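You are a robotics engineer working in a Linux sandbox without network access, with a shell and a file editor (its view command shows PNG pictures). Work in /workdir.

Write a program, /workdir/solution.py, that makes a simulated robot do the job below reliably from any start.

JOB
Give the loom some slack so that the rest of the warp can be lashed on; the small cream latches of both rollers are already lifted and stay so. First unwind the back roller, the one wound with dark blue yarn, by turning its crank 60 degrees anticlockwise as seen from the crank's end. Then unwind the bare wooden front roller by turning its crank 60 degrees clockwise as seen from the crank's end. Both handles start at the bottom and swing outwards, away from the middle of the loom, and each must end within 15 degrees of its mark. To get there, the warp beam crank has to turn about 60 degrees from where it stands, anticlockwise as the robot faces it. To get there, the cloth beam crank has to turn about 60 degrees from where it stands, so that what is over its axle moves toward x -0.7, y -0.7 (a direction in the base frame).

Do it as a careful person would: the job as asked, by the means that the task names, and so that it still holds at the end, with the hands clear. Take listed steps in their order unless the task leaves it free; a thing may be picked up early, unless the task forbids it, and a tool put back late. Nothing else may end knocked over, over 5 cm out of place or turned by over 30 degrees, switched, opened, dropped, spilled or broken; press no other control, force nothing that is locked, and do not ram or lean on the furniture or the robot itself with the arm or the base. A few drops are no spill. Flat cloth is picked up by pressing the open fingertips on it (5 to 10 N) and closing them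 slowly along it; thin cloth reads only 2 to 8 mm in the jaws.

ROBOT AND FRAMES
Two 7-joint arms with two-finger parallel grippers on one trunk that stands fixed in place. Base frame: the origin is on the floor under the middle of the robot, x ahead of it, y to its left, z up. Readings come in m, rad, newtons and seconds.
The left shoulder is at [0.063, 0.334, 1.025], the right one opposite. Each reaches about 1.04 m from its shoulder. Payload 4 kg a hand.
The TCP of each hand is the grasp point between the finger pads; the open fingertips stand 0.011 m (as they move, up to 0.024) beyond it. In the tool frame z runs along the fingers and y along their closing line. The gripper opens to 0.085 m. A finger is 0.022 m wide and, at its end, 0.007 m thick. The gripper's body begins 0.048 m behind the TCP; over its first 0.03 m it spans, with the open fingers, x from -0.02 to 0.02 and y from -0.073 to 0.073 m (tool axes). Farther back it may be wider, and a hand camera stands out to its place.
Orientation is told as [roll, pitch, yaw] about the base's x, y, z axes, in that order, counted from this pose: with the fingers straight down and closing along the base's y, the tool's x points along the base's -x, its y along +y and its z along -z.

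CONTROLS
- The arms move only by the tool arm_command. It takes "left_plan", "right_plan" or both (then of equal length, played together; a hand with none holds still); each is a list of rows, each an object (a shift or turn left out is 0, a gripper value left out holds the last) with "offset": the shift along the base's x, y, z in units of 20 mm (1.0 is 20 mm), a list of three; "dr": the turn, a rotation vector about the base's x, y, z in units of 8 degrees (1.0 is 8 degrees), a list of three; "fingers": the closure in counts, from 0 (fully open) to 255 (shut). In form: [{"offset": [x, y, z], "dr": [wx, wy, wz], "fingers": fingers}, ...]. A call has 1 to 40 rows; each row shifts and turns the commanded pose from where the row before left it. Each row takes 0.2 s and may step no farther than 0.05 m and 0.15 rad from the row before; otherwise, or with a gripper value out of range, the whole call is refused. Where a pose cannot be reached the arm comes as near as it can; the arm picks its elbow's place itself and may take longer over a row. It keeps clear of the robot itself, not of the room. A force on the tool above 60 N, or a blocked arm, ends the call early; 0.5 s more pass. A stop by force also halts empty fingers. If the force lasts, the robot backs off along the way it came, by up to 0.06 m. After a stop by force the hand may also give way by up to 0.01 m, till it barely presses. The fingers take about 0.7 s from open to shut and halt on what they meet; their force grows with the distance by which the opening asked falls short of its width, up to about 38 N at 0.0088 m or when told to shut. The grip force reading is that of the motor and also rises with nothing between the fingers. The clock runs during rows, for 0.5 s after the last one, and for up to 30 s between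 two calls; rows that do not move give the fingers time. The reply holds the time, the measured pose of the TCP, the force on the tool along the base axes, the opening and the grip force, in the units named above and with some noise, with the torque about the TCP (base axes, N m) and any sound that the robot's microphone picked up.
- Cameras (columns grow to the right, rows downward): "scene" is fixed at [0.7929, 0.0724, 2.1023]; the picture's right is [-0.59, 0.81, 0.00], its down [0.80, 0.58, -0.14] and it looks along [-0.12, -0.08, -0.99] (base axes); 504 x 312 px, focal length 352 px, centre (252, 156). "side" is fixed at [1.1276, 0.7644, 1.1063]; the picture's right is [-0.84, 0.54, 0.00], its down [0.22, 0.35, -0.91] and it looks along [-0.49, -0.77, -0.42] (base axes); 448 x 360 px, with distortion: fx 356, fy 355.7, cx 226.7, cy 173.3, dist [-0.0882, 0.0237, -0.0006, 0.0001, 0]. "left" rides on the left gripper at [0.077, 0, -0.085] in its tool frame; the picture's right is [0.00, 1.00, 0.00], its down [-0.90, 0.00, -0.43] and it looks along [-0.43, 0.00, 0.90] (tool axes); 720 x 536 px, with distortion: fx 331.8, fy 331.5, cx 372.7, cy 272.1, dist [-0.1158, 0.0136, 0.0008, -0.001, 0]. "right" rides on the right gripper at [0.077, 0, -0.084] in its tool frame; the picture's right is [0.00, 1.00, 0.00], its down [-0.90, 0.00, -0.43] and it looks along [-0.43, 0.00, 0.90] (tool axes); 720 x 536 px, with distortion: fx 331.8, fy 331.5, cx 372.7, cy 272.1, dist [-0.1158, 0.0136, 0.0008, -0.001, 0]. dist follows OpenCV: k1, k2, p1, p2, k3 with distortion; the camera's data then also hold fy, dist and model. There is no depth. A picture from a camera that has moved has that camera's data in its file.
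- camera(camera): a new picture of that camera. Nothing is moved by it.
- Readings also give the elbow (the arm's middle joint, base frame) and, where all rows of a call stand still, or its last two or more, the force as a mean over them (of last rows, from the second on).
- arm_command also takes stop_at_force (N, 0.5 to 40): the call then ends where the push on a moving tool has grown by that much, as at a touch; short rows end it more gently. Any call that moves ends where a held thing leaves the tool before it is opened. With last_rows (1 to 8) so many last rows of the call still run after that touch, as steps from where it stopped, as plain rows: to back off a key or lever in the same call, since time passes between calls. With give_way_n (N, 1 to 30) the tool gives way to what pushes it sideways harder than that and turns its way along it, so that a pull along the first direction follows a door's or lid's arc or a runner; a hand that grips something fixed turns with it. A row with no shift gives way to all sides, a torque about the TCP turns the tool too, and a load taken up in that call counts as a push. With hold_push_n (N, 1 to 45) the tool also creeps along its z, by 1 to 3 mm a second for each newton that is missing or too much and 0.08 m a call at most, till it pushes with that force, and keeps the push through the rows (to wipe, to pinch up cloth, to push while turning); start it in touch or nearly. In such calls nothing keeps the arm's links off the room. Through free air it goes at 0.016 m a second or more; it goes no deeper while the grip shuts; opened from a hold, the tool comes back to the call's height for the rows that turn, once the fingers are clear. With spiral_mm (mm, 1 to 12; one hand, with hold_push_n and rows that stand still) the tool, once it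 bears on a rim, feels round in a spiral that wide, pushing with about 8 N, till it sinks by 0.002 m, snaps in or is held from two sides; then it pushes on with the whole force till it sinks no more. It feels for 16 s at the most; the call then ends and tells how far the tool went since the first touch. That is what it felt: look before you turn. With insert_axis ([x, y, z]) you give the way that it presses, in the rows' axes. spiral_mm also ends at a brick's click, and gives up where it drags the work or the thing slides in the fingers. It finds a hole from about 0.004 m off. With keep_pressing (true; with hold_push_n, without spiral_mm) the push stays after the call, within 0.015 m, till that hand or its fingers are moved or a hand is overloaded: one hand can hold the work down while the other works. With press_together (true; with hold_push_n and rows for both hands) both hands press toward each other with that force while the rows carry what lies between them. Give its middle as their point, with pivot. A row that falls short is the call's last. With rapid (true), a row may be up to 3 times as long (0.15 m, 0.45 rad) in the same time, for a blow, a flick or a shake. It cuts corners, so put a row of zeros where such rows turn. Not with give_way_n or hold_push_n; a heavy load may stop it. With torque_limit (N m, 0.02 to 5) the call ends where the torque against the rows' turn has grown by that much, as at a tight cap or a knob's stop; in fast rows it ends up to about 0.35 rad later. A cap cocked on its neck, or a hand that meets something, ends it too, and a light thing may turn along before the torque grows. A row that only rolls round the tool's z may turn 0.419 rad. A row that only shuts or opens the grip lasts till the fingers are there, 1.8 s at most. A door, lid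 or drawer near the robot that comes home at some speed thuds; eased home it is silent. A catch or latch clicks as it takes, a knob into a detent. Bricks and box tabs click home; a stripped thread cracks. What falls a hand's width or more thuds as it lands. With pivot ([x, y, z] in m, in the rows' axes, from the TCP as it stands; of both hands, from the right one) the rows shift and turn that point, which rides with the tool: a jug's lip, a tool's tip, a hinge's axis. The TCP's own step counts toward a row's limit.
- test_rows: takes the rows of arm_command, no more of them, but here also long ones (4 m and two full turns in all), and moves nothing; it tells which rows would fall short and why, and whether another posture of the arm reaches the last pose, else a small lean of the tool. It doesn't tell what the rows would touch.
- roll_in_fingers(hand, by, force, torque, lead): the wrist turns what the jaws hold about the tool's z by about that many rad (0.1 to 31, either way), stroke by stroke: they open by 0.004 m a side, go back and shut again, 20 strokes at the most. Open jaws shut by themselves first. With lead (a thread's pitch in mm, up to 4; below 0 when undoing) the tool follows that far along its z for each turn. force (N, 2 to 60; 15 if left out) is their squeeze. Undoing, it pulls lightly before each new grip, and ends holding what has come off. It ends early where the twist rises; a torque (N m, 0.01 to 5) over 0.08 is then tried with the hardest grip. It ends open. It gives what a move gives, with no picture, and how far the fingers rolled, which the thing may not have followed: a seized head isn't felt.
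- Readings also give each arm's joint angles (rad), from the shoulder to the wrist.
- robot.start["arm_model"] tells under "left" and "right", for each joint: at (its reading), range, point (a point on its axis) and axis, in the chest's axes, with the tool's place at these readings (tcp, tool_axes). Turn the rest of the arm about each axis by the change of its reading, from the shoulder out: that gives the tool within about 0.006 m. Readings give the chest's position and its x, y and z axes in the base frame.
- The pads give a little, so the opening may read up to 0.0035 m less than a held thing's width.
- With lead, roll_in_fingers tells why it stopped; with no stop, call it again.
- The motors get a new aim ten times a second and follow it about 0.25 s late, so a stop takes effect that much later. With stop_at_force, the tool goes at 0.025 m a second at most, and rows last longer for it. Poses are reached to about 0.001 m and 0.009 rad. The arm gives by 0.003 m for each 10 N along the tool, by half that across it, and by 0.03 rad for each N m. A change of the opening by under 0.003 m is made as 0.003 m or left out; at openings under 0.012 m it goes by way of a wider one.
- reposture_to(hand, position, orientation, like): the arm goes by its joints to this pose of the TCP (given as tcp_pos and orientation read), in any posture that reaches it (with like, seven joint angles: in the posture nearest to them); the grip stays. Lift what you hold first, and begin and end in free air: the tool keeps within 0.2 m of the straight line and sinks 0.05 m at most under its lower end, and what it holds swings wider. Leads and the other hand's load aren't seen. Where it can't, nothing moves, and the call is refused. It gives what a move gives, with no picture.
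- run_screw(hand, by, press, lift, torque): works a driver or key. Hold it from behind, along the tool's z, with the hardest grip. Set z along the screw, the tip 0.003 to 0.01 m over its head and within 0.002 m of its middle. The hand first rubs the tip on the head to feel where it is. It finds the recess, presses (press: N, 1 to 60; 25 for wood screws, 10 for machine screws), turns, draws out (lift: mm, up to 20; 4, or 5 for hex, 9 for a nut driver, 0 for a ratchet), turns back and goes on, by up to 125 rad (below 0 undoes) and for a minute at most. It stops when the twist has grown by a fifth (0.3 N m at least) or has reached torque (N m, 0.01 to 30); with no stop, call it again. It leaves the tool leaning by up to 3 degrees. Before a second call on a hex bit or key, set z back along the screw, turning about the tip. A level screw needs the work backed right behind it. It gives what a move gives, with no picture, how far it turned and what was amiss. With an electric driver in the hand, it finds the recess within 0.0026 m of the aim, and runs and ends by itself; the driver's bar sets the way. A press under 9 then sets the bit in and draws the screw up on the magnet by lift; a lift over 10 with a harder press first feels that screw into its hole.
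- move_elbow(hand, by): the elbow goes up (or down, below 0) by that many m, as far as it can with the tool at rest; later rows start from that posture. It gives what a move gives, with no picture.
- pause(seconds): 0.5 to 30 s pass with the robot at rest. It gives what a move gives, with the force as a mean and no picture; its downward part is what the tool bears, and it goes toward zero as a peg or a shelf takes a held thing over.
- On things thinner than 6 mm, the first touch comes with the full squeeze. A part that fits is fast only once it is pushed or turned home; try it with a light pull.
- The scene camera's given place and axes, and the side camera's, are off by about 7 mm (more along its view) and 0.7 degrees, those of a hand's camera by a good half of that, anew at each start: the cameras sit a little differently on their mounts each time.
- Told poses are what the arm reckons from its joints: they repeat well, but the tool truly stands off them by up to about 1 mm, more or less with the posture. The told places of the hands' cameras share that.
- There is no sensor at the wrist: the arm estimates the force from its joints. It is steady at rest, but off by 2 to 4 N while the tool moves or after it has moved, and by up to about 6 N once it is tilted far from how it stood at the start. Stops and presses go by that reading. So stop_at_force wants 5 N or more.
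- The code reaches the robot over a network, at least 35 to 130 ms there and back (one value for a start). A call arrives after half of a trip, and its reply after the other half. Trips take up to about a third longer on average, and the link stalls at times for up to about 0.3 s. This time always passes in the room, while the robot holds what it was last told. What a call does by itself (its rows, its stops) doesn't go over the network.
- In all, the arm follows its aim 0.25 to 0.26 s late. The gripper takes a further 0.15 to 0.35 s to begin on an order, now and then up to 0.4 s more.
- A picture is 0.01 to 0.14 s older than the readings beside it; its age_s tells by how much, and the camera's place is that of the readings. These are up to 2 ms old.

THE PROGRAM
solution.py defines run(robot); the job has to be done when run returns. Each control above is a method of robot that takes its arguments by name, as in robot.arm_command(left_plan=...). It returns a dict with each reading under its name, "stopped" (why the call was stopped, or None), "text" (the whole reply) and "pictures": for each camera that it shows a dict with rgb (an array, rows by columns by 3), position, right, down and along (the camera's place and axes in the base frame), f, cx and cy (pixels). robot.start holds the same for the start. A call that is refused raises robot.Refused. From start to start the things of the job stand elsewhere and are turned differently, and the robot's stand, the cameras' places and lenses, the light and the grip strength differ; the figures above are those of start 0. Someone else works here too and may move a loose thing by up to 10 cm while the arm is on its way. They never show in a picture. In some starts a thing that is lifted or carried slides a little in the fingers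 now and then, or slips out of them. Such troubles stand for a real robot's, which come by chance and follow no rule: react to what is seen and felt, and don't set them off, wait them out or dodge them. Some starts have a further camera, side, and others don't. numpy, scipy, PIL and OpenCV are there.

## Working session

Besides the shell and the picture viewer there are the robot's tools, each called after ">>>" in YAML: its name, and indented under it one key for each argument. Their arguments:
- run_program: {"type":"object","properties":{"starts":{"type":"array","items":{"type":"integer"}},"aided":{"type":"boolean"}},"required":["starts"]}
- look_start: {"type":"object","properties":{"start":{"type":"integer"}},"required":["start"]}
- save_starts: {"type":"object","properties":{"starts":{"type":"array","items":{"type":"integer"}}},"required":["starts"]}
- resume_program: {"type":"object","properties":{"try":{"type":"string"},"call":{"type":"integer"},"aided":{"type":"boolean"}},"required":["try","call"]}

Start 0 reads:
time: 0.0
left_tcp_pos: [0.5032, 0.3746, 0.9628]
left_orientation: [0.0, 0.0, 0.002]
left_force: [0.0, 0.0, 0.0]
left_moment: [0.0, 0.0, 0.0]
left_grip_width: 0.0852
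left_finger_force: 0.2
left_joint angles: [0.635, 0.62, 1.201, 1.66, -0.599, 1.286, -2.464]
left_elbow: [0.2662, 0.19, 1.3641]
right_tcp_pos: [0.526, -0.138, 0.9114]
right_orientation: [0.0, 0.0, -0.002]
right_force: [0.0, 0.0, 0.0]
right_moment: [0.0, 0.0, 0.0]
right_grip_width: 0.0852
right_finger_force: 0.1
right_joint angles: [0.003, 0.679, -0.658, 1.492, 0.44, 1.121, 2.395]
right_elbow: [0.3209, -0.336, 1.3551]
chest position: [-0.0, 0.0, 1.0247]
chest axes: [[1.0, 0.0, 0.0], [0.0, 1.0, 0.0], [0.0, 0.0, 1.0]]
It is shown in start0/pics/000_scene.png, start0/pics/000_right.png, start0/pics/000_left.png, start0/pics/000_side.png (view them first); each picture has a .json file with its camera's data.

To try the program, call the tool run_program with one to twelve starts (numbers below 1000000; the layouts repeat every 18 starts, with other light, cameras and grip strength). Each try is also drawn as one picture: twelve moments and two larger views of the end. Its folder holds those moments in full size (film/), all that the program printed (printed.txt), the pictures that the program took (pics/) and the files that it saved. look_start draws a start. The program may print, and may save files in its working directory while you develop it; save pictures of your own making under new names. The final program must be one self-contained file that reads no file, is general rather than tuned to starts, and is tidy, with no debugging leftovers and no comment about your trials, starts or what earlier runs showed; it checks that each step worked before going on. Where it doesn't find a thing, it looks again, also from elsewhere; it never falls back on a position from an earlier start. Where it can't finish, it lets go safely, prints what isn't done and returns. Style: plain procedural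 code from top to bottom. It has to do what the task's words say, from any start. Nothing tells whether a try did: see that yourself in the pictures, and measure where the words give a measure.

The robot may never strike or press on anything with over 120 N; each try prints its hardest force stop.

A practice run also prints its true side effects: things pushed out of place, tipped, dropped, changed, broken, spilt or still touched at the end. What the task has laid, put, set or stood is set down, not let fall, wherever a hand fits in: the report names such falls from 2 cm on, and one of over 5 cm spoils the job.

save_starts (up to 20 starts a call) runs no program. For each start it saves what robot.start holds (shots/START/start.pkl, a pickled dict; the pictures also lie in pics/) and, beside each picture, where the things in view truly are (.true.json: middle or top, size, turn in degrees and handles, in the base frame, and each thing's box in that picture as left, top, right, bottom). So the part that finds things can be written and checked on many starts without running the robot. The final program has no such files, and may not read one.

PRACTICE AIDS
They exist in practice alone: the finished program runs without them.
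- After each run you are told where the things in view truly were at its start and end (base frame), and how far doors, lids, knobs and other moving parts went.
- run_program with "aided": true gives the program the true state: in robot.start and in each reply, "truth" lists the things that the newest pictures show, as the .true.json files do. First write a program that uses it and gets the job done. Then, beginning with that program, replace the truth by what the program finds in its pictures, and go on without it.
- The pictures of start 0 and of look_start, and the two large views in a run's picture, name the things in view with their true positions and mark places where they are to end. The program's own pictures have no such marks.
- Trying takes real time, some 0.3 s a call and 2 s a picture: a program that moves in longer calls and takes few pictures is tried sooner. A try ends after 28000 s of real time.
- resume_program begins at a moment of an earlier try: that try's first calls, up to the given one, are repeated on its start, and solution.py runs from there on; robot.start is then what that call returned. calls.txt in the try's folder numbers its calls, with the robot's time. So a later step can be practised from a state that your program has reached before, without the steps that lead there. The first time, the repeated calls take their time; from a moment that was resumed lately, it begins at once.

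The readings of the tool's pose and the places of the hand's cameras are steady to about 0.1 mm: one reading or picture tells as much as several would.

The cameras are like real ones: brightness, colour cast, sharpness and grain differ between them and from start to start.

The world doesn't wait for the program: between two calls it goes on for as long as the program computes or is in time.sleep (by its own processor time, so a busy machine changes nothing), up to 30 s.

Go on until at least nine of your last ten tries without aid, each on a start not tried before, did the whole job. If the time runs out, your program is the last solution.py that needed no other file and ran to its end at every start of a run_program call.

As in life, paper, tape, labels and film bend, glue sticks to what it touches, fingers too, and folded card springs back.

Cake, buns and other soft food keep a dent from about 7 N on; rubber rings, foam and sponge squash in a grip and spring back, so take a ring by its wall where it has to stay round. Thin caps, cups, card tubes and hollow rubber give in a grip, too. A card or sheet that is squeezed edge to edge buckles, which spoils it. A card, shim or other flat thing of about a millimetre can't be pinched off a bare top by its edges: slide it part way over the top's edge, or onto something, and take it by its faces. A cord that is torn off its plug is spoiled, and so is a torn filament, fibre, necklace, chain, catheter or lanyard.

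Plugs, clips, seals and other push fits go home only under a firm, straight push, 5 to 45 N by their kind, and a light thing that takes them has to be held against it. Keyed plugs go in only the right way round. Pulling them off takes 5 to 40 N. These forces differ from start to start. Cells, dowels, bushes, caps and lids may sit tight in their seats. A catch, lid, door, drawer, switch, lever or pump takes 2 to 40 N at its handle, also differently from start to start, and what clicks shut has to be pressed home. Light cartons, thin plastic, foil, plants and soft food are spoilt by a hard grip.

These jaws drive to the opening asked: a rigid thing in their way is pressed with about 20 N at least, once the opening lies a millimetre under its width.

```bash
cd /workdir; ls -laR . | head -50; cat start0/pics/*.json
```

```text
.:
total 16
drwxr-xr-x  4 agent agent 4096 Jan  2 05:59 .
drwxr-xr-x 22 root  root  4096 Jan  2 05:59 ..
drwxr-xr-x  2 agent agent 4096 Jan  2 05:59 pics
drwxr-xr-x  3 agent agent 4096 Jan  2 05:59 start0

./pics:
total 8
drwxr-xr-x 2 agent agent 4096 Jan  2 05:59 .
drwxr-xr-x 4 agent agent 4096 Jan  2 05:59 ..

./start0:
total 12
drwxr-xr-x 3 agent agent 4096 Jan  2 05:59 .
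drwxr-xr-x 4 agent agent 4096 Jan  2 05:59 ..
drwxr-xr-x 2 agent agent 4096 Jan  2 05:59 pics

./start0/pics:
total 1832
drwxr-xr-x 2 agent agent   4096 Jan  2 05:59 .
drwxr-xr-x 3 agent agent   4096 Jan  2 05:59 ..
-rw-r--r-- 1 agent agent    273 Jan  1  1970 000_left.json
-rw-r--r-- 1 agent agent 616942 Jan  1  1970 000_left.png
-rw-r--r-- 1 agent agent    274 Jan  1  1970 000_right.json
-rw-r--r-- 1 agent agent 612925 Jan  1  1970 000_right.png
-rw-r--r-- 1 agent agent    197 Jan  1  1970 000_scene.json
-rw-r--r-- 1 agent agent 340832 Jan  1  1970 000_scene.png
-rw-r--r-- 1 agent agent    276 Jan  1  1970 000_side.json
-rw-r--r-- 1 agent agent 273396 Jan  1  1970 000_side.png
{"position": [0.4261, 0.3746, 1.0473], "right": [-0.003, 1.0, -0.0003], "down": [0.9023, 0.0028, 0.4312], "along": [0.4312, 0.0009, -0.9023], "f": 331.8, "cx": 372.7, "cy": 272.1, "fy": 331.5, "dist": [-0.1158, 0.0136, 0.0008, -0.001, 0], "model": "radial", "age_s": 0.044}{"position": [0.4484, -0.1384, 0.9952], "right": [0.0005, 1.0, 0.0005], "down": [0.9018, -0.0007, 0.4321], "along": [0.4321, 0.0003, -0.9018], "f": 331.8, "cx": 372.7, "cy": 272.1, "fy": 331.5, "dist": [-0.1158, 0.0136, 0.0008, -0.001, 0], "model": "radial", "age_s": 0.039}{"position": [0.7929, 0.0724, 2.1023], "right": [-0.586, 0.8103, 0.0], "down": [0.8019, 0.5799, -0.1438], "along": [-0.1165, -0.0843, -0.9896], "f": 351.7, "cx": 252.0, "cy": 156.0, "age_s": 0.034}{"position": [1.1276, 0.7644, 1.1063], "right": [-0.8438, 0.5366, 0.0], "down": [0.2233, 0.3512, -0.9093], "along": [-0.4879, -0.7673, -0.4162], "f": 356.0, "cx": 226.7, "cy": 173.3, "fy": 355.7, "dist": [-0.0882, 0.0237, -0.0006, 0.0001, 0], "model": "radial", "age_s": 0.04}
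```

View /workdir/start0/pics/000_scene.png

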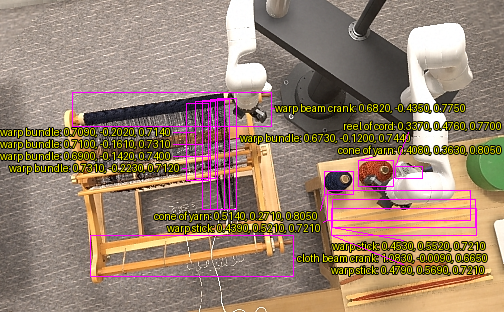

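View /workdir/start0/pics/000_right.png

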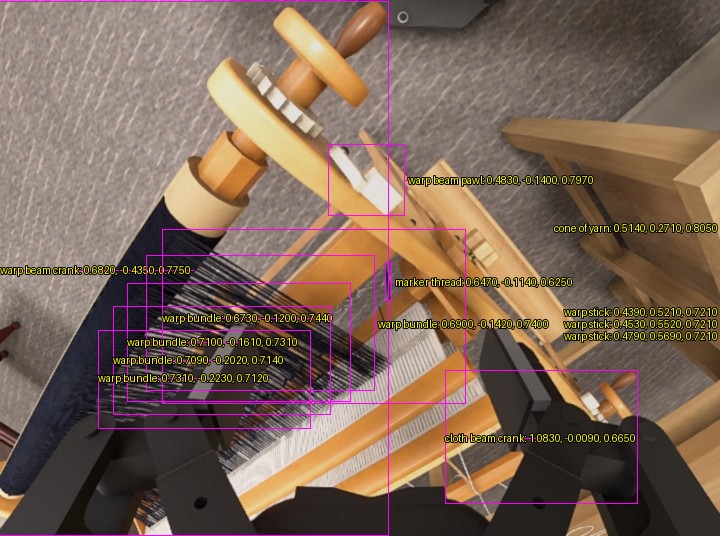

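View /workdir/start0/pics/000_left.png

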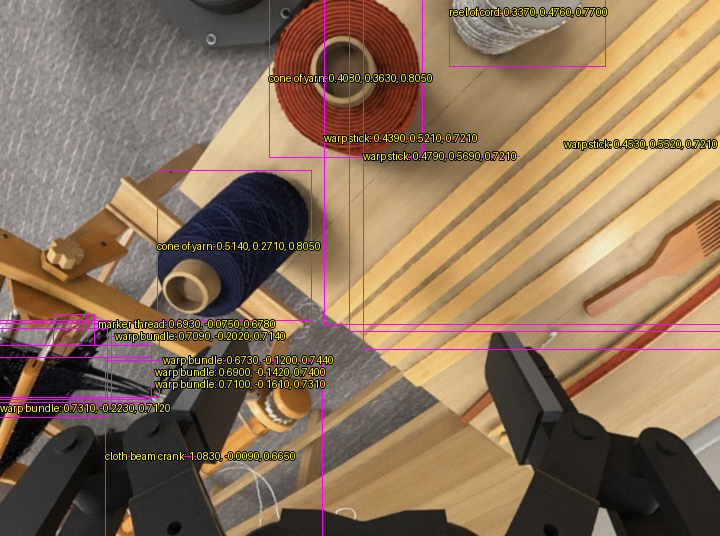

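View /workdir/start0/pics/000_side.png

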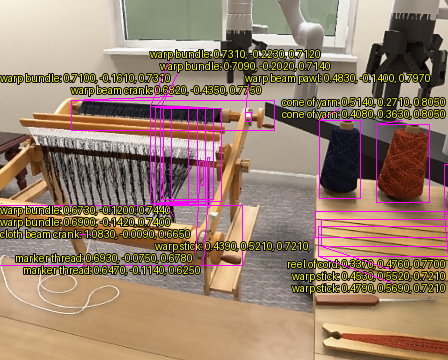

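>>> save_starts:
  starts: [0,1,2,3,4,5,6,7,8,9,10,11,12,13,14,15,16,17]

```text
shots/0: start.pkl, pics/000_scene.true.json, pics/000_right.true.json, pics/000_left.true.json, pics/000_side.true.json
shots/1: start.pkl, pics/000_scene.true.json, pics/000_right.true.json, pics/000_left.true.json, pics/000_side.true.json
shots/2: start.pkl, pics/000_scene.true.json, pics/000_right.true.json, pics/000_left.true.json, pics/000_side.true.json
shots/3: start.pkl, pics/000_scene.true.json, pics/000_right.true.json, pics/000_left.true.json, pics/000_side.true.json
shots/4: start.pkl, pics/000_scene.true.json, pics/000_right.true.json, pics/000_left.true.json, pics/000_side.true.json
shots/5: start.pkl, pics/000_scene.true.json, pics/000_right.true.json, pics/000_left.true.json, pics/000_side.true.json
shots/6: start.pkl, pics/000_scene.true.json, pics/000_right.true.json, pics/000_left.true.json, pics/000_side.true.json
shots/7: start.pkl, pics/000_scene.true.json, pics/000_right.true.json, pics/000_left.true.json, pics/000_side.true.json
shots/8: start.pkl, pics/000_scene.true.json, pics/000_right.true.json, pics/000_left.true.json, pics/000_side.true.json
shots/9: start.pkl, pics/000_scene.true.json, pics/000_right.true.json, pics/000_left.true.json, pics/000_side.true.json
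shots/10: start.pkl, pics/000_scene.true.json, pics/000_right.true.json, pics/000_left.true.json, pics/000_side.true.json
shots/11: start.pkl, pics/000_scene.true.json, pics/000_right.true.json, pics/000_left.true.json, pics/000_side.true.json
shots/12: start.pkl, pics/000_scene.true.json, pics/000_right.true.json, pics/000_left.true.json, pics/000_side.true.json
shots/13: start.pkl, pics/000_scene.true.json, pics/000_right.true.json, pics/000_left.true.json, pics/000_side.true.json
shots/14: start.pkl, pics/000_scene.true.json, pics/000_right.true.json, pics/000_left.true.json, pics/000_side.true.json
shots/15: start.pkl, pics/000_scene.true.json, pics/000_right.true.json, pics/000_left.true.json, pics/000_side.true.json
shots/16: start.pkl, pics/000_scene.true.json, pics/000_right.true.json, pics/000_left.true.json, pics/000_side.true.json
shots/17: start.pkl, pics/000_scene.true.json, pics/000_right.true.json, pics/000_left.true.json, pics/000_side.true.json
```

```bash
cd /workdir; ls -R shots/0 shots/1; cat shots/0/pics/000_scene.true.json; echo; cat shots/0/pics/000_right.true.json; python3 -c "
import pickle
s=pickle.load(open('shots/0/start.pkl','rb'))
for k,v in s.items():
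    if k=='pictures':
        for c,p in v.items(): print(c,{a:(b if a!='rgb' else b.shape) for a,b in p.items()})
    else: print(k,v)
"; nproc; free -g; python3 -V; pip list 2>/dev/null
```

```text
shots/0:
pics
start.pkl

shots/0/pics:
000_left.json
000_left.png
000_left.true.json
000_right.json
000_right.png
000_right.true.json
000_scene.json
000_scene.png
000_scene.true.json
000_side.json
000_side.png
000_side.true.json

shots/1:
pics
start.pkl

shots/1/pics:
000_left.json
000_left.png
000_left.true.json
000_right.json
000_right.png
000_right.true.json
000_scene.json
000_scene.png
000_scene.true.json
000_side.json
000_side.png
000_side.true.json
{"time_s": 0.0, "things": [{"name": "warp beam crank", "centre": [0.682, -0.435, 0.775], "handles": [[0.392, -0.145, 0.751]], "moves": "turns", "axis": [0.71, -0.71, 0.0], "pivot": [0.689, -0.442, 0.775], "now": -0.0, "shut_open": [0.0, 360.0], "box": [72, 92, 271, 126]}, {"name": "cloth beam crank", "centre": [1.083, -0.009, 0.665], "handles": [[0.806, 0.269, 0.641]], "moves": "turns", "axis": [-0.71, 0.71, 0.0], "pivot": [1.103, -0.028, 0.665], "now": -0.0, "shut_open": [0.0, 360.0], "box": [90, 235, 293, 276]}, {"name": "warp beam pawl", "centre": [0.483, -0.14, 0.797], "handles": [[0.492, -0.129, 0.801]], "moves": "turns", "axis": [-0.71, 0.71, 0.0], "pivot": [0.47, -0.158, 0.783], "now": 100.0, "shut_open": [0.0, 100.0]}, {"name": "cone of yarn", "centre": [0.408, 0.363, 0.805], "size": [0.101, 0.098, 0.17], "yaw": -65.0, "tilt": 0, "foot_top_z": [0.72, 0.89], "box": [358, 160, 393, 186]}, {"name": "cone of yarn", "centre": [0.514, 0.271, 0.805], "size": [0.088, 0.085, 0.17], "yaw": -65.0, "tilt": 0, "foot_top_z": [0.72, 0.89], "box": [324, 171, 353, 194]}, {"name": "warp bundle", "centre": [0.673, -0.12, 0.744], "corners":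 [[0.518, -0.264, 0.8], [0.525, -0.272, 0.8], [0.827, 0.019, 0.67], [0.827, 0.019, 0.67]], "top_z": 0.8, "box": [217, 98, 236, 209]}, {"name": "warp bundle", "centre": [0.69, -0.142, 0.74], "corners": [[0.537, -0.284, 0.8], [0.544, -0.291, 0.8], [0.84, -0.003, 0.669], [0.838, -0.003, 0.664]], "top_z": 0.8, "box": [210, 99, 229, 209]}, {"name": "warp bundle", "centre": [0.71, -0.161, 0.731], "corners": [[0.557, -0.304, 0.8], [0.564, -0.311, 0.8], [0.855, -0.02, 0.645], [0.855, -0.02, 0.645]], "top_z": 0.8, "box": [202, 100, 224, 209]}, {"name": "reel of cord", "centre": [0.337, 0.476, 0.77], "size": [0.068, 0.068, 0.1], "yaw": 135.0, "tilt": 0, "foot_top_z": [0.72, 0.82], "box": [395, 166, 422, 178]}, {"name": "warp bundle", "centre": [0.709, -0.202, 0.714], "corners": [[0.579, -0.325, 0.8], [0.586, -0.332, 0.8], [0.777, -0.141, 0.737], [0.766, -0.136, 0.568]], "top_z": 0.8, "box": [195, 101, 215, 178]}, {"name": "warp stick", "centre": [0.439, 0.521, 0.721], "size": [0.56, 0.022, 0.003], "yaw": 136.0, "tilt": 0, "foot_top_z": [0.72, 0.723], "box": [327, 190, 470, 220]}, {"name": "marker thread", "centre": [0.693, -0.075, 0.678], "corners": [[0.692, -0.076, 0.688], [0.694, -0.076, 0.639], [0.695, -0.073, 0.711], [0.692, -0.074, 0.657]], "top_z": 0.716}, {"name": "warp bundle", "centre": [0.731, -0.223, 0.712], "corners": [[0.6, -0.347, 0.8], [0.607, -0.354, 0.8], [0.798, -0.163, 0.735], [0.79, -0.159, 0.56]], "top_z": 0.8, "box": [186, 103, 208, 180]}, {"name": "warp stick", "centre": [0.453, 0.552, 0.721], "size": [0.56, 0.022, 0.003], "yaw": 135.0, "tilt": 0, "foot_top_z": [0.72, 0.723], "box": [332, 199, 475, 227]}, {"name": "warp stick", "centre": [0.479, 0.569, 0.721], "size": [0.56, 0.022, 0.003], "yaw": 135.0, "tilt": 0, "foot_top_z": [0.72, 0.723], "box": [331, 208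, 476, 235]}, {"name": "marker thread", "centre": [0.647, -0.114, 0.625], "corners": [[0.646, -0.114, 0.689], [0.648, -0.113, 0.713], [0.648, -0.113, 0.713], [0.646, -0.114, 0.585]], "top_z": 0.718}]}
{"time_s": 0.0, "things": [{"name": "warp beam crank", "centre": [0.682, -0.435, 0.775], "handles": [[0.392, -0.145, 0.751]], "moves": "turns", "axis": [0.71, -0.71, 0.0], "pivot": [0.689, -0.442, 0.775], "now": -0.0, "shut_open": [0.0, 360.0], "box": [-1, 1, 388, 535]}, {"name": "cloth beam crank", "centre": [1.083, -0.009, 0.665], "handles": [[0.806, 0.269, 0.641]], "moves": "turns", "axis": [-0.71, 0.71, 0.0], "pivot": [1.103, -0.028, 0.665], "now": -0.0, "shut_open": [0.0, 360.0], "box": [445, 370, 637, 503]}, {"name": "warp beam pawl", "centre": [0.483, -0.14, 0.797], "handles": [[0.492, -0.129, 0.801]], "moves": "turns", "axis": [-0.71, 0.71, 0.0], "pivot": [0.47, -0.158, 0.783], "now": 100.0, "shut_open": [0.0, 100.0], "box": [328, 144, 404, 215]}, {"name": "cone of yarn", "centre": [0.408, 0.363, 0.805], "size": [0.101, 0.098, 0.17], "yaw": -65.0, "tilt": 0, "foot_top_z": [0.72, 0.89]}, {"name": "cone of yarn", "centre": [0.514, 0.271, 0.805], "size": [0.088, 0.085, 0.17], "yaw": -65.0, "tilt": 0, "foot_top_z": [0.72, 0.89], "box": [732, 187, 766, 267]}, {"name": "warp bundle", "centre": [0.673, -0.12, 0.744], "corners": [[0.518, -0.264, 0.8], [0.525, -0.272, 0.8], [0.827, 0.019, 0.67], [0.827, 0.019, 0.67]], "top_z": 0.8, "box": [162, 229, 465, 403]}, {"name": "warp bundle", "centre": [0.69, -0.142, 0.74], "corners": [[0.537, -0.284, 0.8], [0.544, -0.291, 0.8], [0.84, -0.003, 0.669], [0.838, -0.003, 0.664]], "top_z": 0.8, "box": [146, 255, 374, 390]}, {"name": "warp bundle", "centre": [0.71, -0.161, 0.731], "corners": [[0.557, -0.304, 0.8], [0.564, -0.311, 0.8], [0.855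, -0.02, 0.645], [0.855, -0.02, 0.645]], "top_z": 0.8, "box": [127, 283, 350, 401]}, {"name": "reel of cord", "centre": [0.337, 0.476, 0.77], "size": [0.068, 0.068, 0.1], "yaw": 135.0, "tilt": 0, "foot_top_z": [0.72, 0.82]}, {"name": "warp bundle", "centre": [0.709, -0.202, 0.714], "corners": [[0.579, -0.325, 0.8], [0.586, -0.332, 0.8], [0.777, -0.141, 0.737], [0.766, -0.136, 0.568]], "top_z": 0.8, "box": [113, 306, 330, 414]}, {"name": "warp stick", "centre": [0.439, 0.521, 0.721], "size": [0.56, 0.022, 0.003], "yaw": 136.0, "tilt": 0, "foot_top_z": [0.72, 0.723], "box": [743, 296, 766, 325]}, {"name": "marker thread", "centre": [0.693, -0.075, 0.678], "corners": [[0.692, -0.076, 0.688], [0.694, -0.076, 0.639], [0.695, -0.073, 0.711], [0.692, -0.074, 0.657]], "top_z": 0.716}, {"name": "warp bundle", "centre": [0.731, -0.223, 0.712], "corners": [[0.6, -0.347, 0.8], [0.607, -0.354, 0.8], [0.798, -0.163, 0.735], [0.79, -0.159, 0.56]], "top_z": 0.8, "box": [98, 330, 310, 428]}, {"name": "warp stick", "centre": [0.453, 0.552, 0.721], "size": [0.56, 0.022, 0.003], "yaw": 135.0, "tilt": 0, "foot_top_z": [0.72, 0.723], "box": [755, 312, 766, 331]}, {"name": "warp stick", "centre": [0.479, 0.569, 0.721], "size": [0.56, 0.022, 0.003], "yaw": 135.0, "tilt": 0, "foot_top_z": [0.72, 0.723], "box": [754, 328, 765, 346]}, {"name": "marker thread", "centre": [0.647, -0.114, 0.625], "corners": [[0.646, -0.114, 0.689], [0.648, -0.113, 0.713], [0.648, -0.113, 0.713], [0.646, -0.114, 0.585]], "top_z": 0.718, "box": [385, 263, 391, 300]}]}stopped None
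text time: 0.0
left_tcp_pos: [0.5032, 0.3746, 0.9628]
left_orientation: [0.0, 0.0, 0.002]
left_force: [0.0, 0.0, 0.0]
left_moment: [0.0, 0.0, 0.0]
left_grip_width: 0.0852
left_finger_force: 0.2
left_joint angles: [0.635, 0.62, 1.201, 1.66, -0.599, 1.286, -2.464]
left_elbow: [0.2662, 0.19, 1.3641]
right_tcp_pos: [0.526, -0.138, 0.9114]
right_orientation: [0.0, 0.0, -0.002]
right_force: [0.0, 0.0, 0.0]
right_moment: [0.0, 0.0, 0.0]
right_grip_width: 0.0852
right_finger_force: 0.1
right_joint angles: [0.003, 0.679, -0.658, 1.492, 0.44, 1.121, 2.395]
right_elbow: [0.3209, -0.336, 1.3551]
chest position: [-0.0, 0.0, 1.0247]
chest axes: [[1.0, 0.0, 0.0], [0.0, 1.0, 0.0], [0.0, 0.0, 1.0]]
time 0.0
left_tcp_pos [0.5032, 0.3746, 0.9628]
left_orientation [0.0, 0.0, 0.002]
left_force [0.0, 0.0, 0.0]
left_moment [0.0, 0.0, 0.0]
left_grip_width 0.0852
left_finger_force 0.2
left_joint angles [0.635, 0.62, 1.201, 1.66, -0.599, 1.286, -2.464]
left_elbow [0.2662, 0.19, 1.3641]
right_tcp_pos [0.526, -0.138, 0.9114]
right_orientation [0.0, 0.0, -0.002]
right_force [0.0, 0.0, 0.0]
right_moment [0.0, 0.0, 0.0]
right_grip_width 0.0852
right_finger_force 0.1
right_joint angles [0.003, 0.679, -0.658, 1.492, 0.44, 1.121, 2.395]
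right_elbow [0.3209, -0.336, 1.3551]
chest position [-0.0, 0.0, 1.0247]
chest axes [[1.0, 0.0, 0.0], [0.0, 1.0, 0.0], [0.0, 0.0, 1.0]]
scene {'position': array([0.7929, 0.0724, 2.1023]), 'right': array([-0.586 ,  0.8103,  0.    ]), 'down': array([ 0.8019,  0.5799, -0.1438]), 'along': array([-0.1165, -0.0843, -0.9896]), 'f': 351.7, 'cx': 252.0, 'cy': 156.0, 'age_s': 0.034, 'rgb': (312, 504, 3)}
right {'position': array([ 0.4484, -0.1384,  0.9952]), 'right': array([5.e-04, 1.e+00, 5.e-04]), 'down': array([ 9.018e-01, -7.000e-04,  4.321e-01]), 'along': array([ 4.321e-01,  3.000e-04, -9.018e-01]), 'f': 331.8, 'cx': 372.7, 'cy': 272.1, 'fy': 331.5, 'dist': array([-0.1158,  0.0136,  0.0008, -0.001 ,  0.    ]), 'model': 'radial', 'age_s': 0.039, 'rgb': (536, 720, 3)}
left {'position': array([0.4261, 0.3746, 1.0473]), 'right': array([-3.e-03,  1.e+00, -3.e-04]), 'down': array([0.9023, 0.0028, 0.4312]), 'along': array([ 4.312e-01,  9.000e-04, -9.023e-01]), 'f': 331.8, 'cx': 372.7, 'cy': 272.1, 'fy': 331.5, 'dist': array([-0.1158,  0.0136,  0.0008, -0.001 ,  0.    ]), 'model': 'radial', 'age_s': 0.044, 'rgb': (536, 720, 3)}
side {'position': array([1.1276, 0.7644, 1.1063]), 'right': array([-0.8438,  0.5366,  0.    ]), 'down': array([ 0.2233,  0.3512, -0.9093]), 'along': array([-0.4879, -0.7673, -0.4162]), 'f': 356.0, 'cx': 226.7, 'cy': 173.3, 'fy': 355.7, 'dist': array([-0.0882,  0.0237, -0.0006,  0.0001,  0.    ]), 'model': 'radial', 'age_s': 0.04, 'rgb': (360, 448, 3)}
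arm_model {'left': {'at': [0.636, 0.61942, 1.20148, 1.65911, -0.59935, 1.28648, -2.46353], 'range': [[-3.05433, 3.05433], [-2.19911, 2.19911], [-3.05433, 3.05433], [0.03491, 2.53073], [-3.05433, 3.05433], [-2.04204, 2.04204], [-3.05433, 3.05433]], 'point': [[0.06, 0.33, -0.1284], [0.0632, 0.3343, 0.0], [0.1652, 0.2669, 0.1713], [0.266, 0.1896, 0.3391], [0.4241, 0.3107, 0.2772], [0.5032, 0.3745, 0.2475], [0.5033, 0.3744, 0.08]], 'axis': [[0.0, 0.0, -1.0], [0.594, 0.8044, 0.0], [0.467, -0.3449, 0.8142], [-0.3963, 0.7415, 0.5414], [0.7461, 0.6038, -0.2807], [-0.629, 0.7774, 0.0], [-0.0002, -0.0001, -1.0]], 'slides': [False, False, False, False, False, False, False], 'tcp': [0.5033, 0.3744, -0.062], 'tool_axes': [[-1.0, -0.0023, 0.0002], [-0.0023, 1.0, -0.0001], [-0.0002, -0.0001, -1.0]]}, 'right': {'at': [0.00367, 0.67858, -0.65764, 1.49173, 0.43982, 1.12137, 2.39389], 'range': [[-3.05433, 3.05433], [-2.19911, 2.19911], [-3.05433, 3.05433], [0.03491, 2.53073], [-3.05433, 3.05433], [-2.04204, 2.04204], [-3.05433, 3.05433]], 'point': [[0.06, -0.33, -0.1284], [0.06, -0.3354, 0.0], [0.1921, -0.3413, 0.1638], [0.3211, -0.3357, 0.33], [0.4559, -0.2032, 0.242], [0.5259, -0.1382, 0.1961], [0.5259, -0.138, 0.0286]], 'axis': [[0.0, 0.0, 1.0], [-0.0037, 1.0, 0.0], [-0.6277, -0.0024, -0.7785], [-0.4788, 0.7897, 0.3837], [-0.6615, -0.6118, 0.4338], [-0.679, 0.7341, 0.0], [-0.0006, -0.0005, 1.0]], 'slides': [False, False, False, False, False, False, False], 'tcp': [0.5259, -0.138, -0.1134], 'tool_axes': [[-1.0, 0.0013, -0.0006], [0.0013, 1.0, 0.0005], [0.0006, 0.0005, -1.0]]}}
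2
               total        used        free      shared  buff/cache   available
Mem:               3           0           3           0           0           3
Swap:              0           0           0
Python 3.13.15
```

```bash
cd /workdir; cat > tab.py <<'E'
import pickle,json,numpy as np,glob,sys
np.set_printoptions(precision=3,suppress=True,linewidth=200)
for n in sorted(int(d.split('/')[1]) for d in glob.glob('shots/*')):
    s=pickle.load(open(f'shots/{n}/start.pkl','rb'))
    T={}
    for f in glob.glob(f'shots/{n}/pics/*.true.json'):
        for t in json.load(open(f))['things']:
            T.setdefault(t['name'],t)
    print(n,list(s['pictures']),'L',s['left_tcp_pos'],s['left_orientation'],'R',s['right_tcp_pos'],s['right_orientation'],'sc',s['pictures']['scene']['position'],s['pictures']['scene']['f'],s['pictures']['scene']['rgb'].shape, s['chest position'])
    for k in T:
        if 'beam' in k: t=T[k];print('   ',k,t['centre'],t['handles'],t['axis'],t['pivot'],t['now'])
E
python3 tab.py; python3 -c "
import cv2,scipy,numpy;print(cv2.__version__,scipy.__version__,numpy.__version__)"
python3 - <<'E'
from PIL import Image
ims=[Image.open(f'/workdir/shots/{i}/pics/000_scene.png') for i in range(18)]
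print([i.size for i in ims])
for k in range(2):
    W=Image.new('RGB',(1512,936))
    for j in range(9):
        W.paste(ims[k*9+j].resize((504,312)),((j%3)*504,(j//3)*312))
    W.save(f'/workdir/m{k}.png')
E
```

```text
0 ['scene', 'right', 'left', 'side'] L [0.5032, 0.3746, 0.9628] [0.0, 0.0, 0.002] R [0.526, -0.138, 0.9114] [0.0, 0.0, -0.002] sc [0.793 0.072 2.102] 351.7 (312, 504, 3) [-0.0, 0.0, 1.0247]
    warp beam crank [0.682, -0.435, 0.775] [[0.392, -0.145, 0.751]] [0.71, -0.71, 0.0] [0.689, -0.442, 0.775] -0.0
    cloth beam crank [1.083, -0.009, 0.665] [[0.806, 0.269, 0.641]] [-0.71, 0.71, 0.0] [1.103, -0.028, 0.665] -0.0
    warp beam pawl [0.483, -0.14, 0.797] [[0.492, -0.129, 0.801]] [-0.71, 0.71, 0.0] [0.47, -0.158, 0.783] 100.0
1 ['scene', 'right', 'left', 'side'] L [0.3494, 0.5395, 0.9234] [0.0, 0.0, -0.002] R [0.5202, -0.4493, 0.9531] [-0.002, -0.004, 0.001] sc [0.805 0.551 1.882] 382.3 (312, 504, 3) [0.0001, 0.0001, 1.0247]
    warp beam crank [0.84, 0.175, 0.775] [[0.43, 0.175, 0.751]] [1.0, 0.0, 0.0] [0.85, 0.175, 0.775] -0.0
    cloth beam crank [0.822, 0.76, 0.665] [[0.43, 0.76, 0.641]] [-1.0, 0.0, 0.0] [0.85, 0.76, 0.665] -0.0
    cloth beam pawl [0.491, 0.692, 0.687] [[0.489, 0.678, 0.691]] [1.0, 0.0, 0.0] [0.494, 0.714, 0.673] 100.0
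    warp beam pawl [0.491, 0.242, 0.797] [[0.489, 0.256, 0.801]] [-1.0, 0.0, 0.0] [0.494, 0.221, 0.783] 100.0
2 ['scene', 'right', 'left', 'side'] L [0.5182, 0.5453, 0.9908] [0.0, 0.0, 0.0] R [0.4599, -0.0, 0.9033] [0.0, 0.0, 0.0] sc [0.715 0.146 1.755] 256.7 (312, 504, 3) [0.0001, -0.0, 1.0249]
    warp beam crank [0.541, -0.293, 0.775] [[0.251, -0.004, 0.751]] [0.71, -0.71, 0.0] [0.548, -0.301, 0.775] -0.0
    cloth beam crank [0.942, 0.133, 0.665] [[0.665, 0.41, 0.641]] [-0.71, 0.71, 0.0] [0.962, 0.113, 0.665] -0.0
    warp beam pawl [0.342, 0.001, 0.797] [[0.35, 0.012, 0.801]] [-0.71, 0.71, 0.0] [0.329, -0.016, 0.783] 100.0
3 ['scene', 'right', 'left', 'side'] L [0.3189, 0.4874, 0.9369] [0.0, 0.0, -0.003] R [0.4597, 0.0074, 0.9451] [0.0, 0.0, -0.002] sc [0.754 0.659 1.722] 278.7 (312, 504, 3) [-0.0001, 0.0, 1.0249]
    warp beam crank [0.79, 0.225, 0.775] [[0.38, 0.225, 0.751]] [1.0, 0.0, 0.0] [0.8, 0.225, 0.775] -0.0
    cloth beam crank [0.772, 0.81, 0.665] [[0.38, 0.81, 0.641]] [-1.0, 0.0, 0.0] [0.8, 0.81, 0.665] -0.0
    warp beam pawl [0.441, 0.292, 0.797] [[0.439, 0.306, 0.801]] [-1.0, 0.0, 0.0] [0.444, 0.271, 0.783] 100.0
    cloth beam pawl [0.441, 0.742, 0.687] [[0.439, 0.729, 0.691]] [1.0, 0.0, 0.0] [0.444, 0.764, 0.673] 100.0
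4 ['scene', 'right', 'left', 'side'] L [0.5499, 0.3524, 0.9907] [-0.002, 0.0, 0.0] R [0.5268, -0.1343, 0.9538] [0.0, 0.0, 0.0] sc [0.439 0.002 1.749] 260.8 (312, 504, 3) [0.0, 0.0, 1.0249]
    warp beam crank [0.682, -0.435, 0.775] [[0.392, -0.145, 0.751]] [0.71, -0.71, 0.0] [0.689, -0.442, 0.775] -0.0
    cloth beam crank [1.083, -0.009, 0.665] [[0.806, 0.269, 0.641]] [-0.71, 0.71, 0.0] [1.103, -0.028, 0.665] -0.0
    warp beam pawl [0.483, -0.14, 0.797] [[0.492, -0.129, 0.801]] [-0.71, 0.71, 0.0] [0.47, -0.158, 0.783] 100.0
5 ['scene', 'right', 'left', 'side'] L [0.3497, 0.5217, 0.926] [0.0, 0.0, 0.0] R [0.3756, 0.023, 0.9812] [0.0, 0.0, 0.0] sc [0.639 0.391 1.772] 308.0 (312, 504, 3) [0.0, -0.0001, 1.0249]
    warp beam crank [0.84, 0.175, 0.775] [[0.43, 0.175, 0.751]] [1.0, 0.0, 0.0] [0.85, 0.175, 0.775] -0.0
    cloth beam crank [0.822, 0.76, 0.665] [[0.43, 0.76, 0.641]] [-1.0, 0.0, 0.0] [0.85, 0.76, 0.665] -0.0
    warp beam pawl [0.491, 0.242, 0.797] [[0.489, 0.256, 0.801]] [-1.0, 0.0, 0.0] [0.494, 0.221, 0.783] 100.0
    cloth beam pawl [0.491, 0.693, 0.687] [[0.489, 0.679, 0.691]] [1.0, 0.0, 0.0] [0.494, 0.714, 0.673] 100.0
6 ['scene', 'right', 'left', 'side'] L [0.5692, 0.3763, 0.8928] [0.0, 0.0, 0.0] R [0.5893, -0.13, 0.8888] [0.0, 0.0, 0.0] sc [ 0.677 -0.111  1.767] 292.2 (312, 504, 3) [0.0, 0.0001, 1.025]
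    warp beam crank [0.682, -0.435, 0.775] [[0.392, -0.145, 0.751]] [0.71, -0.71, 0.0] [0.689, -0.442, 0.775] -0.0
    cloth beam crank [1.083, -0.009, 0.665] [[0.806, 0.269, 0.641]] [-0.71, 0.71, 0.0] [1.103, -0.028, 0.665] -0.0
    warp beam pawl [0.483, -0.14, 0.797] [[0.492, -0.129, 0.801]] [-0.71, 0.71, 0.0] [0.47, -0.158, 0.783] 100.0
7 ['scene', 'right', 'left', 'side'] L [0.5208, 0.4207, 0.9911] [0.0, 0.0, 0.0] R [0.5265, -0.1368, 0.9651] [0.0, 0.0, -0.002] sc [0.764 0.072 1.747] 250.0 (312, 504, 3) [0.0, 0.0001, 1.0249]
    warp beam crank [0.682, -0.435, 0.775] [[0.392, -0.145, 0.751]] [0.71, -0.71, 0.0] [0.689, -0.442, 0.775] -0.0
    cloth beam crank [1.083, -0.009, 0.665] [[0.806, 0.269, 0.641]] [-0.71, 0.71, 0.0] [1.103, -0.028, 0.665] -0.0
    warp beam pawl [0.483, -0.14, 0.797] [[0.492, -0.129, 0.801]] [-0.71, 0.71, 0.0] [0.47, -0.158, 0.783] 100.0
8 ['scene', 'right', 'left', 'side'] L [0.5876, 0.4695, 0.9574] [-0.003, -0.002, 0.005] R [0.5172, -0.1651, 0.9913] [0.002, 0.0, 0.0] sc [0.84  0.309 1.691] 265.7 (312, 504, 3) [0.0, -0.0, 1.0248]
    warp beam crank [0.682, -0.435, 0.775] [[0.392, -0.145, 0.751]] [0.71, -0.71, 0.0] [0.689, -0.442, 0.775] -0.0
    cloth beam crank [1.083, -0.009, 0.665] [[0.806, 0.269, 0.641]] [-0.71, 0.71, 0.0] [1.103, -0.028, 0.665] -0.0
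    warp beam pawl [0.483, -0.14, 0.797] [[0.492, -0.129, 0.801]] [-0.71, 0.71, 0.0] [0.47, -0.158, 0.783] 100.0
9 ['scene', 'right', 'left', 'side'] L [0.5295, 0.5108, 0.9546] [0.0, 0.0, 0.0] R [0.4579, -0.0397, 0.9772] [0.0, 0.0, 0.0] sc [0.931 0.207 1.696] 249.6 (312, 504, 3) [-0.0, -0.0002, 1.0247]
    warp beam crank [0.682, -0.364, 0.775] [[0.392, -0.074, 0.751]] [0.71, -0.71, 0.0] [0.689, -0.371, 0.775] -0.0
    cloth beam crank [1.083, 0.062, 0.665] [[0.806, 0.339, 0.641]] [-0.71, 0.71, 0.0] [1.103, 0.042, 0.665] -0.0
    warp beam pawl [0.483, -0.07, 0.797] [[0.492, -0.058, 0.801]] [-0.71, 0.71, 0.0] [0.47, -0.087, 0.783] 100.0
10 ['scene', 'right', 'left', 'side'] L [0.6067, 0.441, 0.9133] [0.0, -0.002, 0.0] R [0.5217, -0.1524, 0.9581] [0.0, 0.0, 0.0] sc [0.957 0.063 1.715] 254.1 (312, 504, 3) [-0.0001, -0.0001, 1.0248]
    warp beam crank [0.682, -0.435, 0.775] [[0.392, -0.145, 0.751]] [0.71, -0.71, 0.0] [0.689, -0.442, 0.775] -0.0
    cloth beam crank [1.083, -0.009, 0.665] [[0.806, 0.269, 0.641]] [-0.71, 0.71, 0.0] [1.103, -0.028, 0.665] -0.0
    warp beam pawl [0.483, -0.14, 0.797] [[0.492, -0.129, 0.801]] [-0.71, 0.71, 0.0] [0.47, -0.158, 0.783] 100.0
11 ['scene', 'right', 'left', 'side'] L [0.5454, 0.3854, 0.9911] [0.0, 0.0, 0.0] R [0.5358, -0.0878, 0.9645] [0.0, 0.0, 0.0] sc [0.452 0.315 1.695] 368.1 (312, 504, 3) [-0.0, -0.0001, 1.0249]
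    warp beam crank [0.682, -0.435, 0.775] [[0.392, -0.145, 0.751]] [0.71, -0.71, 0.0] [0.689, -0.442, 0.775] -0.0
    cloth beam crank [1.083, -0.009, 0.665] [[0.806, 0.269, 0.641]] [-0.71, 0.71, 0.0] [1.103, -0.028, 0.665] -0.0
    warp beam pawl [0.483, -0.14, 0.797] [[0.492, -0.129, 0.801]] [-0.71, 0.71, 0.0] [0.47, -0.158, 0.783] 100.0
12 ['scene', 'right', 'left', 'side'] L [0.5171, 0.5469, 0.9907] [0.0, 0.0, 0.002] R [0.3718, 0.0576, 0.8835] [0.0, 0.0, 0.0] sc [0.328 0.288 2.101] 428.6 (312, 504, 3) [0.0, 0.0, 1.0249]
    warp beam crank [0.541, -0.293, 0.775] [[0.251, -0.004, 0.751]] [0.71, -0.71, 0.0] [0.548, -0.301, 0.775] -0.0
    cloth beam crank [0.942, 0.133, 0.665] [[0.665, 0.41, 0.641]] [-0.71, 0.71, 0.0] [0.962, 0.113, 0.665] -0.0
    warp beam pawl [0.342, 0.001, 0.797] [[0.35, 0.012, 0.801]] [-0.71, 0.71, 0.0] [0.329, -0.016, 0.783] 100.0
13 ['scene', 'right', 'left', 'side'] L [0.5785, 0.3875, 0.9007] [0.0, 0.0, 0.0] R [0.4548, -0.0656, 0.9186] [-0.002, 0.0, 0.0] sc [ 0.714 -0.029  1.771] 280.4 (312, 504, 3) [0.0002, 0.0001, 1.0249]
    warp beam crank [0.682, -0.435, 0.775] [[0.392, -0.145, 0.751]] [0.71, -0.71, 0.0] [0.689, -0.442, 0.775] -0.0
    cloth beam crank [1.083, -0.009, 0.665] [[0.806, 0.269, 0.641]] [-0.71, 0.71, 0.0] [1.103, -0.028, 0.665] -0.0
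    warp beam pawl [0.483, -0.14, 0.797] [[0.492, -0.129, 0.801]] [-0.71, 0.71, 0.0] [0.47, -0.158, 0.783] 100.0
14 ['scene', 'right', 'left', 'side'] L [0.5872, 0.4702, 0.8986] [0.0, 0.0, 0.0] R [0.525, -0.14, 0.9909] [0.0, 0.0, 0.0] sc [0.824 0.343 1.682] 291.3 (312, 504, 3) [-0.0, 0.0001, 1.025]
    warp beam crank [0.682, -0.435, 0.775] [[0.392, -0.145, 0.751]] [0.71, -0.71, 0.0] [0.689, -0.442, 0.775] -0.0
    cloth beam crank [1.083, -0.009, 0.665] [[0.806, 0.269, 0.641]] [-0.71, 0.71, 0.0] [1.103, -0.028, 0.665] -0.0
    warp beam pawl [0.483, -0.14, 0.797] [[0.492, -0.129, 0.801]] [-0.71, 0.71, 0.0] [0.47, -0.158, 0.783] 100.0
15 ['scene', 'right', 'left', 'side'] L [0.5395, 0.418, 0.9271] [0.0, -0.002, 0.0] R [0.5323, -0.1095, 0.8959] [0.0, 0.0, 0.0] sc [0.758 0.189 1.738] 265.8 (312, 504, 3) [0.0001, 0.0, 1.0247]
    warp beam crank [0.682, -0.435, 0.775] [[0.392, -0.145, 0.751]] [0.71, -0.71, 0.0] [0.689, -0.442, 0.775] -0.0
    cloth beam crank [1.083, -0.009, 0.665] [[0.806, 0.269, 0.641]] [-0.71, 0.71, 0.0] [1.103, -0.028, 0.665] -0.0
    warp beam pawl [0.483, -0.14, 0.797] [[0.492, -0.129, 0.801]] [-0.71, 0.71, 0.0] [0.47, -0.158, 0.783] 100.0
16 ['scene', 'right', 'left', 'side'] L [0.5075, 0.5547, 0.9632] [0.0, 0.0, -0.002] R [0.6351, -0.3357, 0.9206] [0.0, 0.0, 0.0] sc [0.641 0.571 1.864] 285.3 (312, 504, 3) [-0.0, 0.0, 1.0247]
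    warp beam crank [0.84, 0.175, 0.775] [[0.43, 0.175, 0.751]] [1.0, 0.0, 0.0] [0.85, 0.175, 0.775] -0.0
    cloth beam crank [0.822, 0.76, 0.665] [[0.43, 0.76, 0.641]] [-1.0, 0.0, 0.0] [0.85, 0.76, 0.665] -0.0
    cloth beam pawl [0.491, 0.693, 0.687] [[0.489, 0.679, 0.691]] [1.0, 0.0, 0.0] [0.494, 0.714, 0.673] 100.0
    warp beam pawl [0.491, 0.242, 0.797] [[0.489, 0.256, 0.801]] [-1.0, 0.0, 0.0] [0.494, 0.221, 0.783] 100.0
17 ['scene', 'right', 'left', 'side'] L [0.5164, 0.5675, 0.9906] [0.0, 0.0, 0.0] R [0.4596, -0.0025, 0.8848] [0.0, 0.0, 0.0] sc [ 0.226 -0.095  1.704] 259.7 (312, 504, 3) [-0.0, 0.0, 1.0246]
    warp beam crank [0.541, -0.293, 0.775] [[0.251, -0.004, 0.751]] [0.71, -0.71, 0.0] [0.548, -0.301, 0.775] -0.0
    cloth beam crank [0.942, 0.133, 0.665] [[0.665, 0.41, 0.641]] [-0.71, 0.71, 0.0] [0.962, 0.113, 0.665] -0.0
    warp beam pawl [0.342, 0.001, 0.797] [[0.35, 0.012, 0.801]] [-0.71, 0.71, 0.0] [0.329, -0.016, 0.783] 100.0
4.12.0 1.16.1 2.3.5
[(504, 312), (504, 312), (504, 312), (504, 312), (504, 312), (504, 312), (504, 312), (504, 312), (504, 312), (504, 312), (504, 312), (504, 312), (504, 312), (504, 312), (504, 312), (504, 312), (504, 312), (504, 312)]
```

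View /workdir/m0.png

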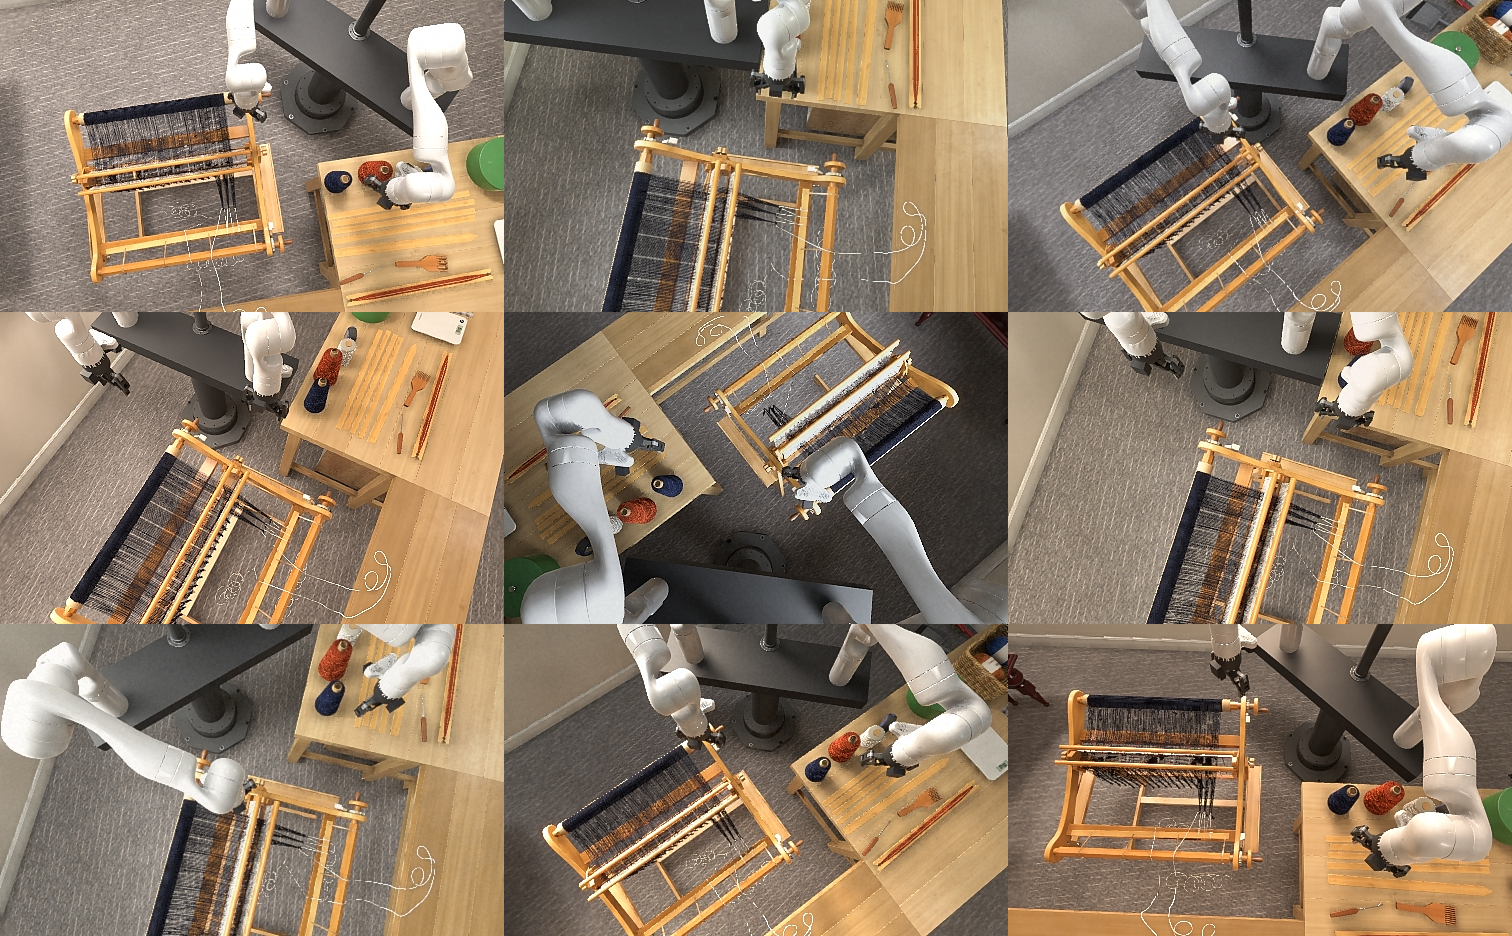

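View /workdir/m1.png

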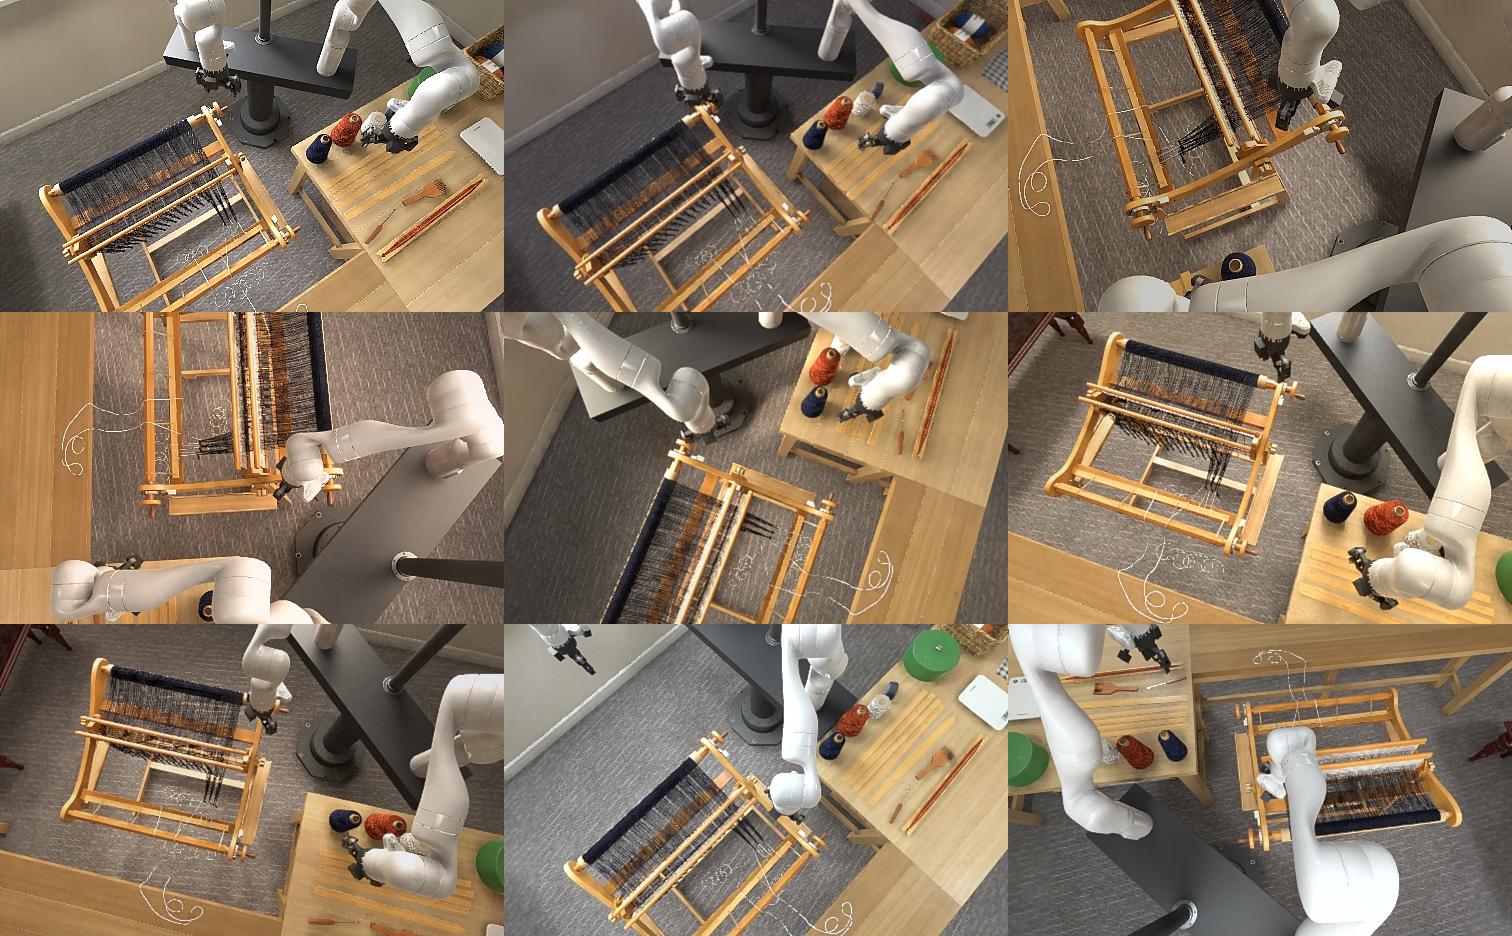

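```bash
cd /workdir; python3 - <<'E'
from PIL import Image
W=Image.new('RGB',(1440,1072))
for j,(i,c) in enumerate([(0,'right'),(4,'right'),(2,'right'),(17,'right')]):
    W.paste(Image.open(f'shots/{i}/pics/000_{c}.png'),((j%2)*720,(j//2)*536))
W.save('m0.png')
W=Image.new('RGB',(448*3,360*3))
for j,i in enumerate([0,1,2,3,4,5,6,9,16]):
    W.paste(Image.open(f'shots/{i}/pics/000_side.png').resize((448,360)),((j%3)*448,(j//3)*360))
W.save('m1.png')
E
```

```text
(no output)
```

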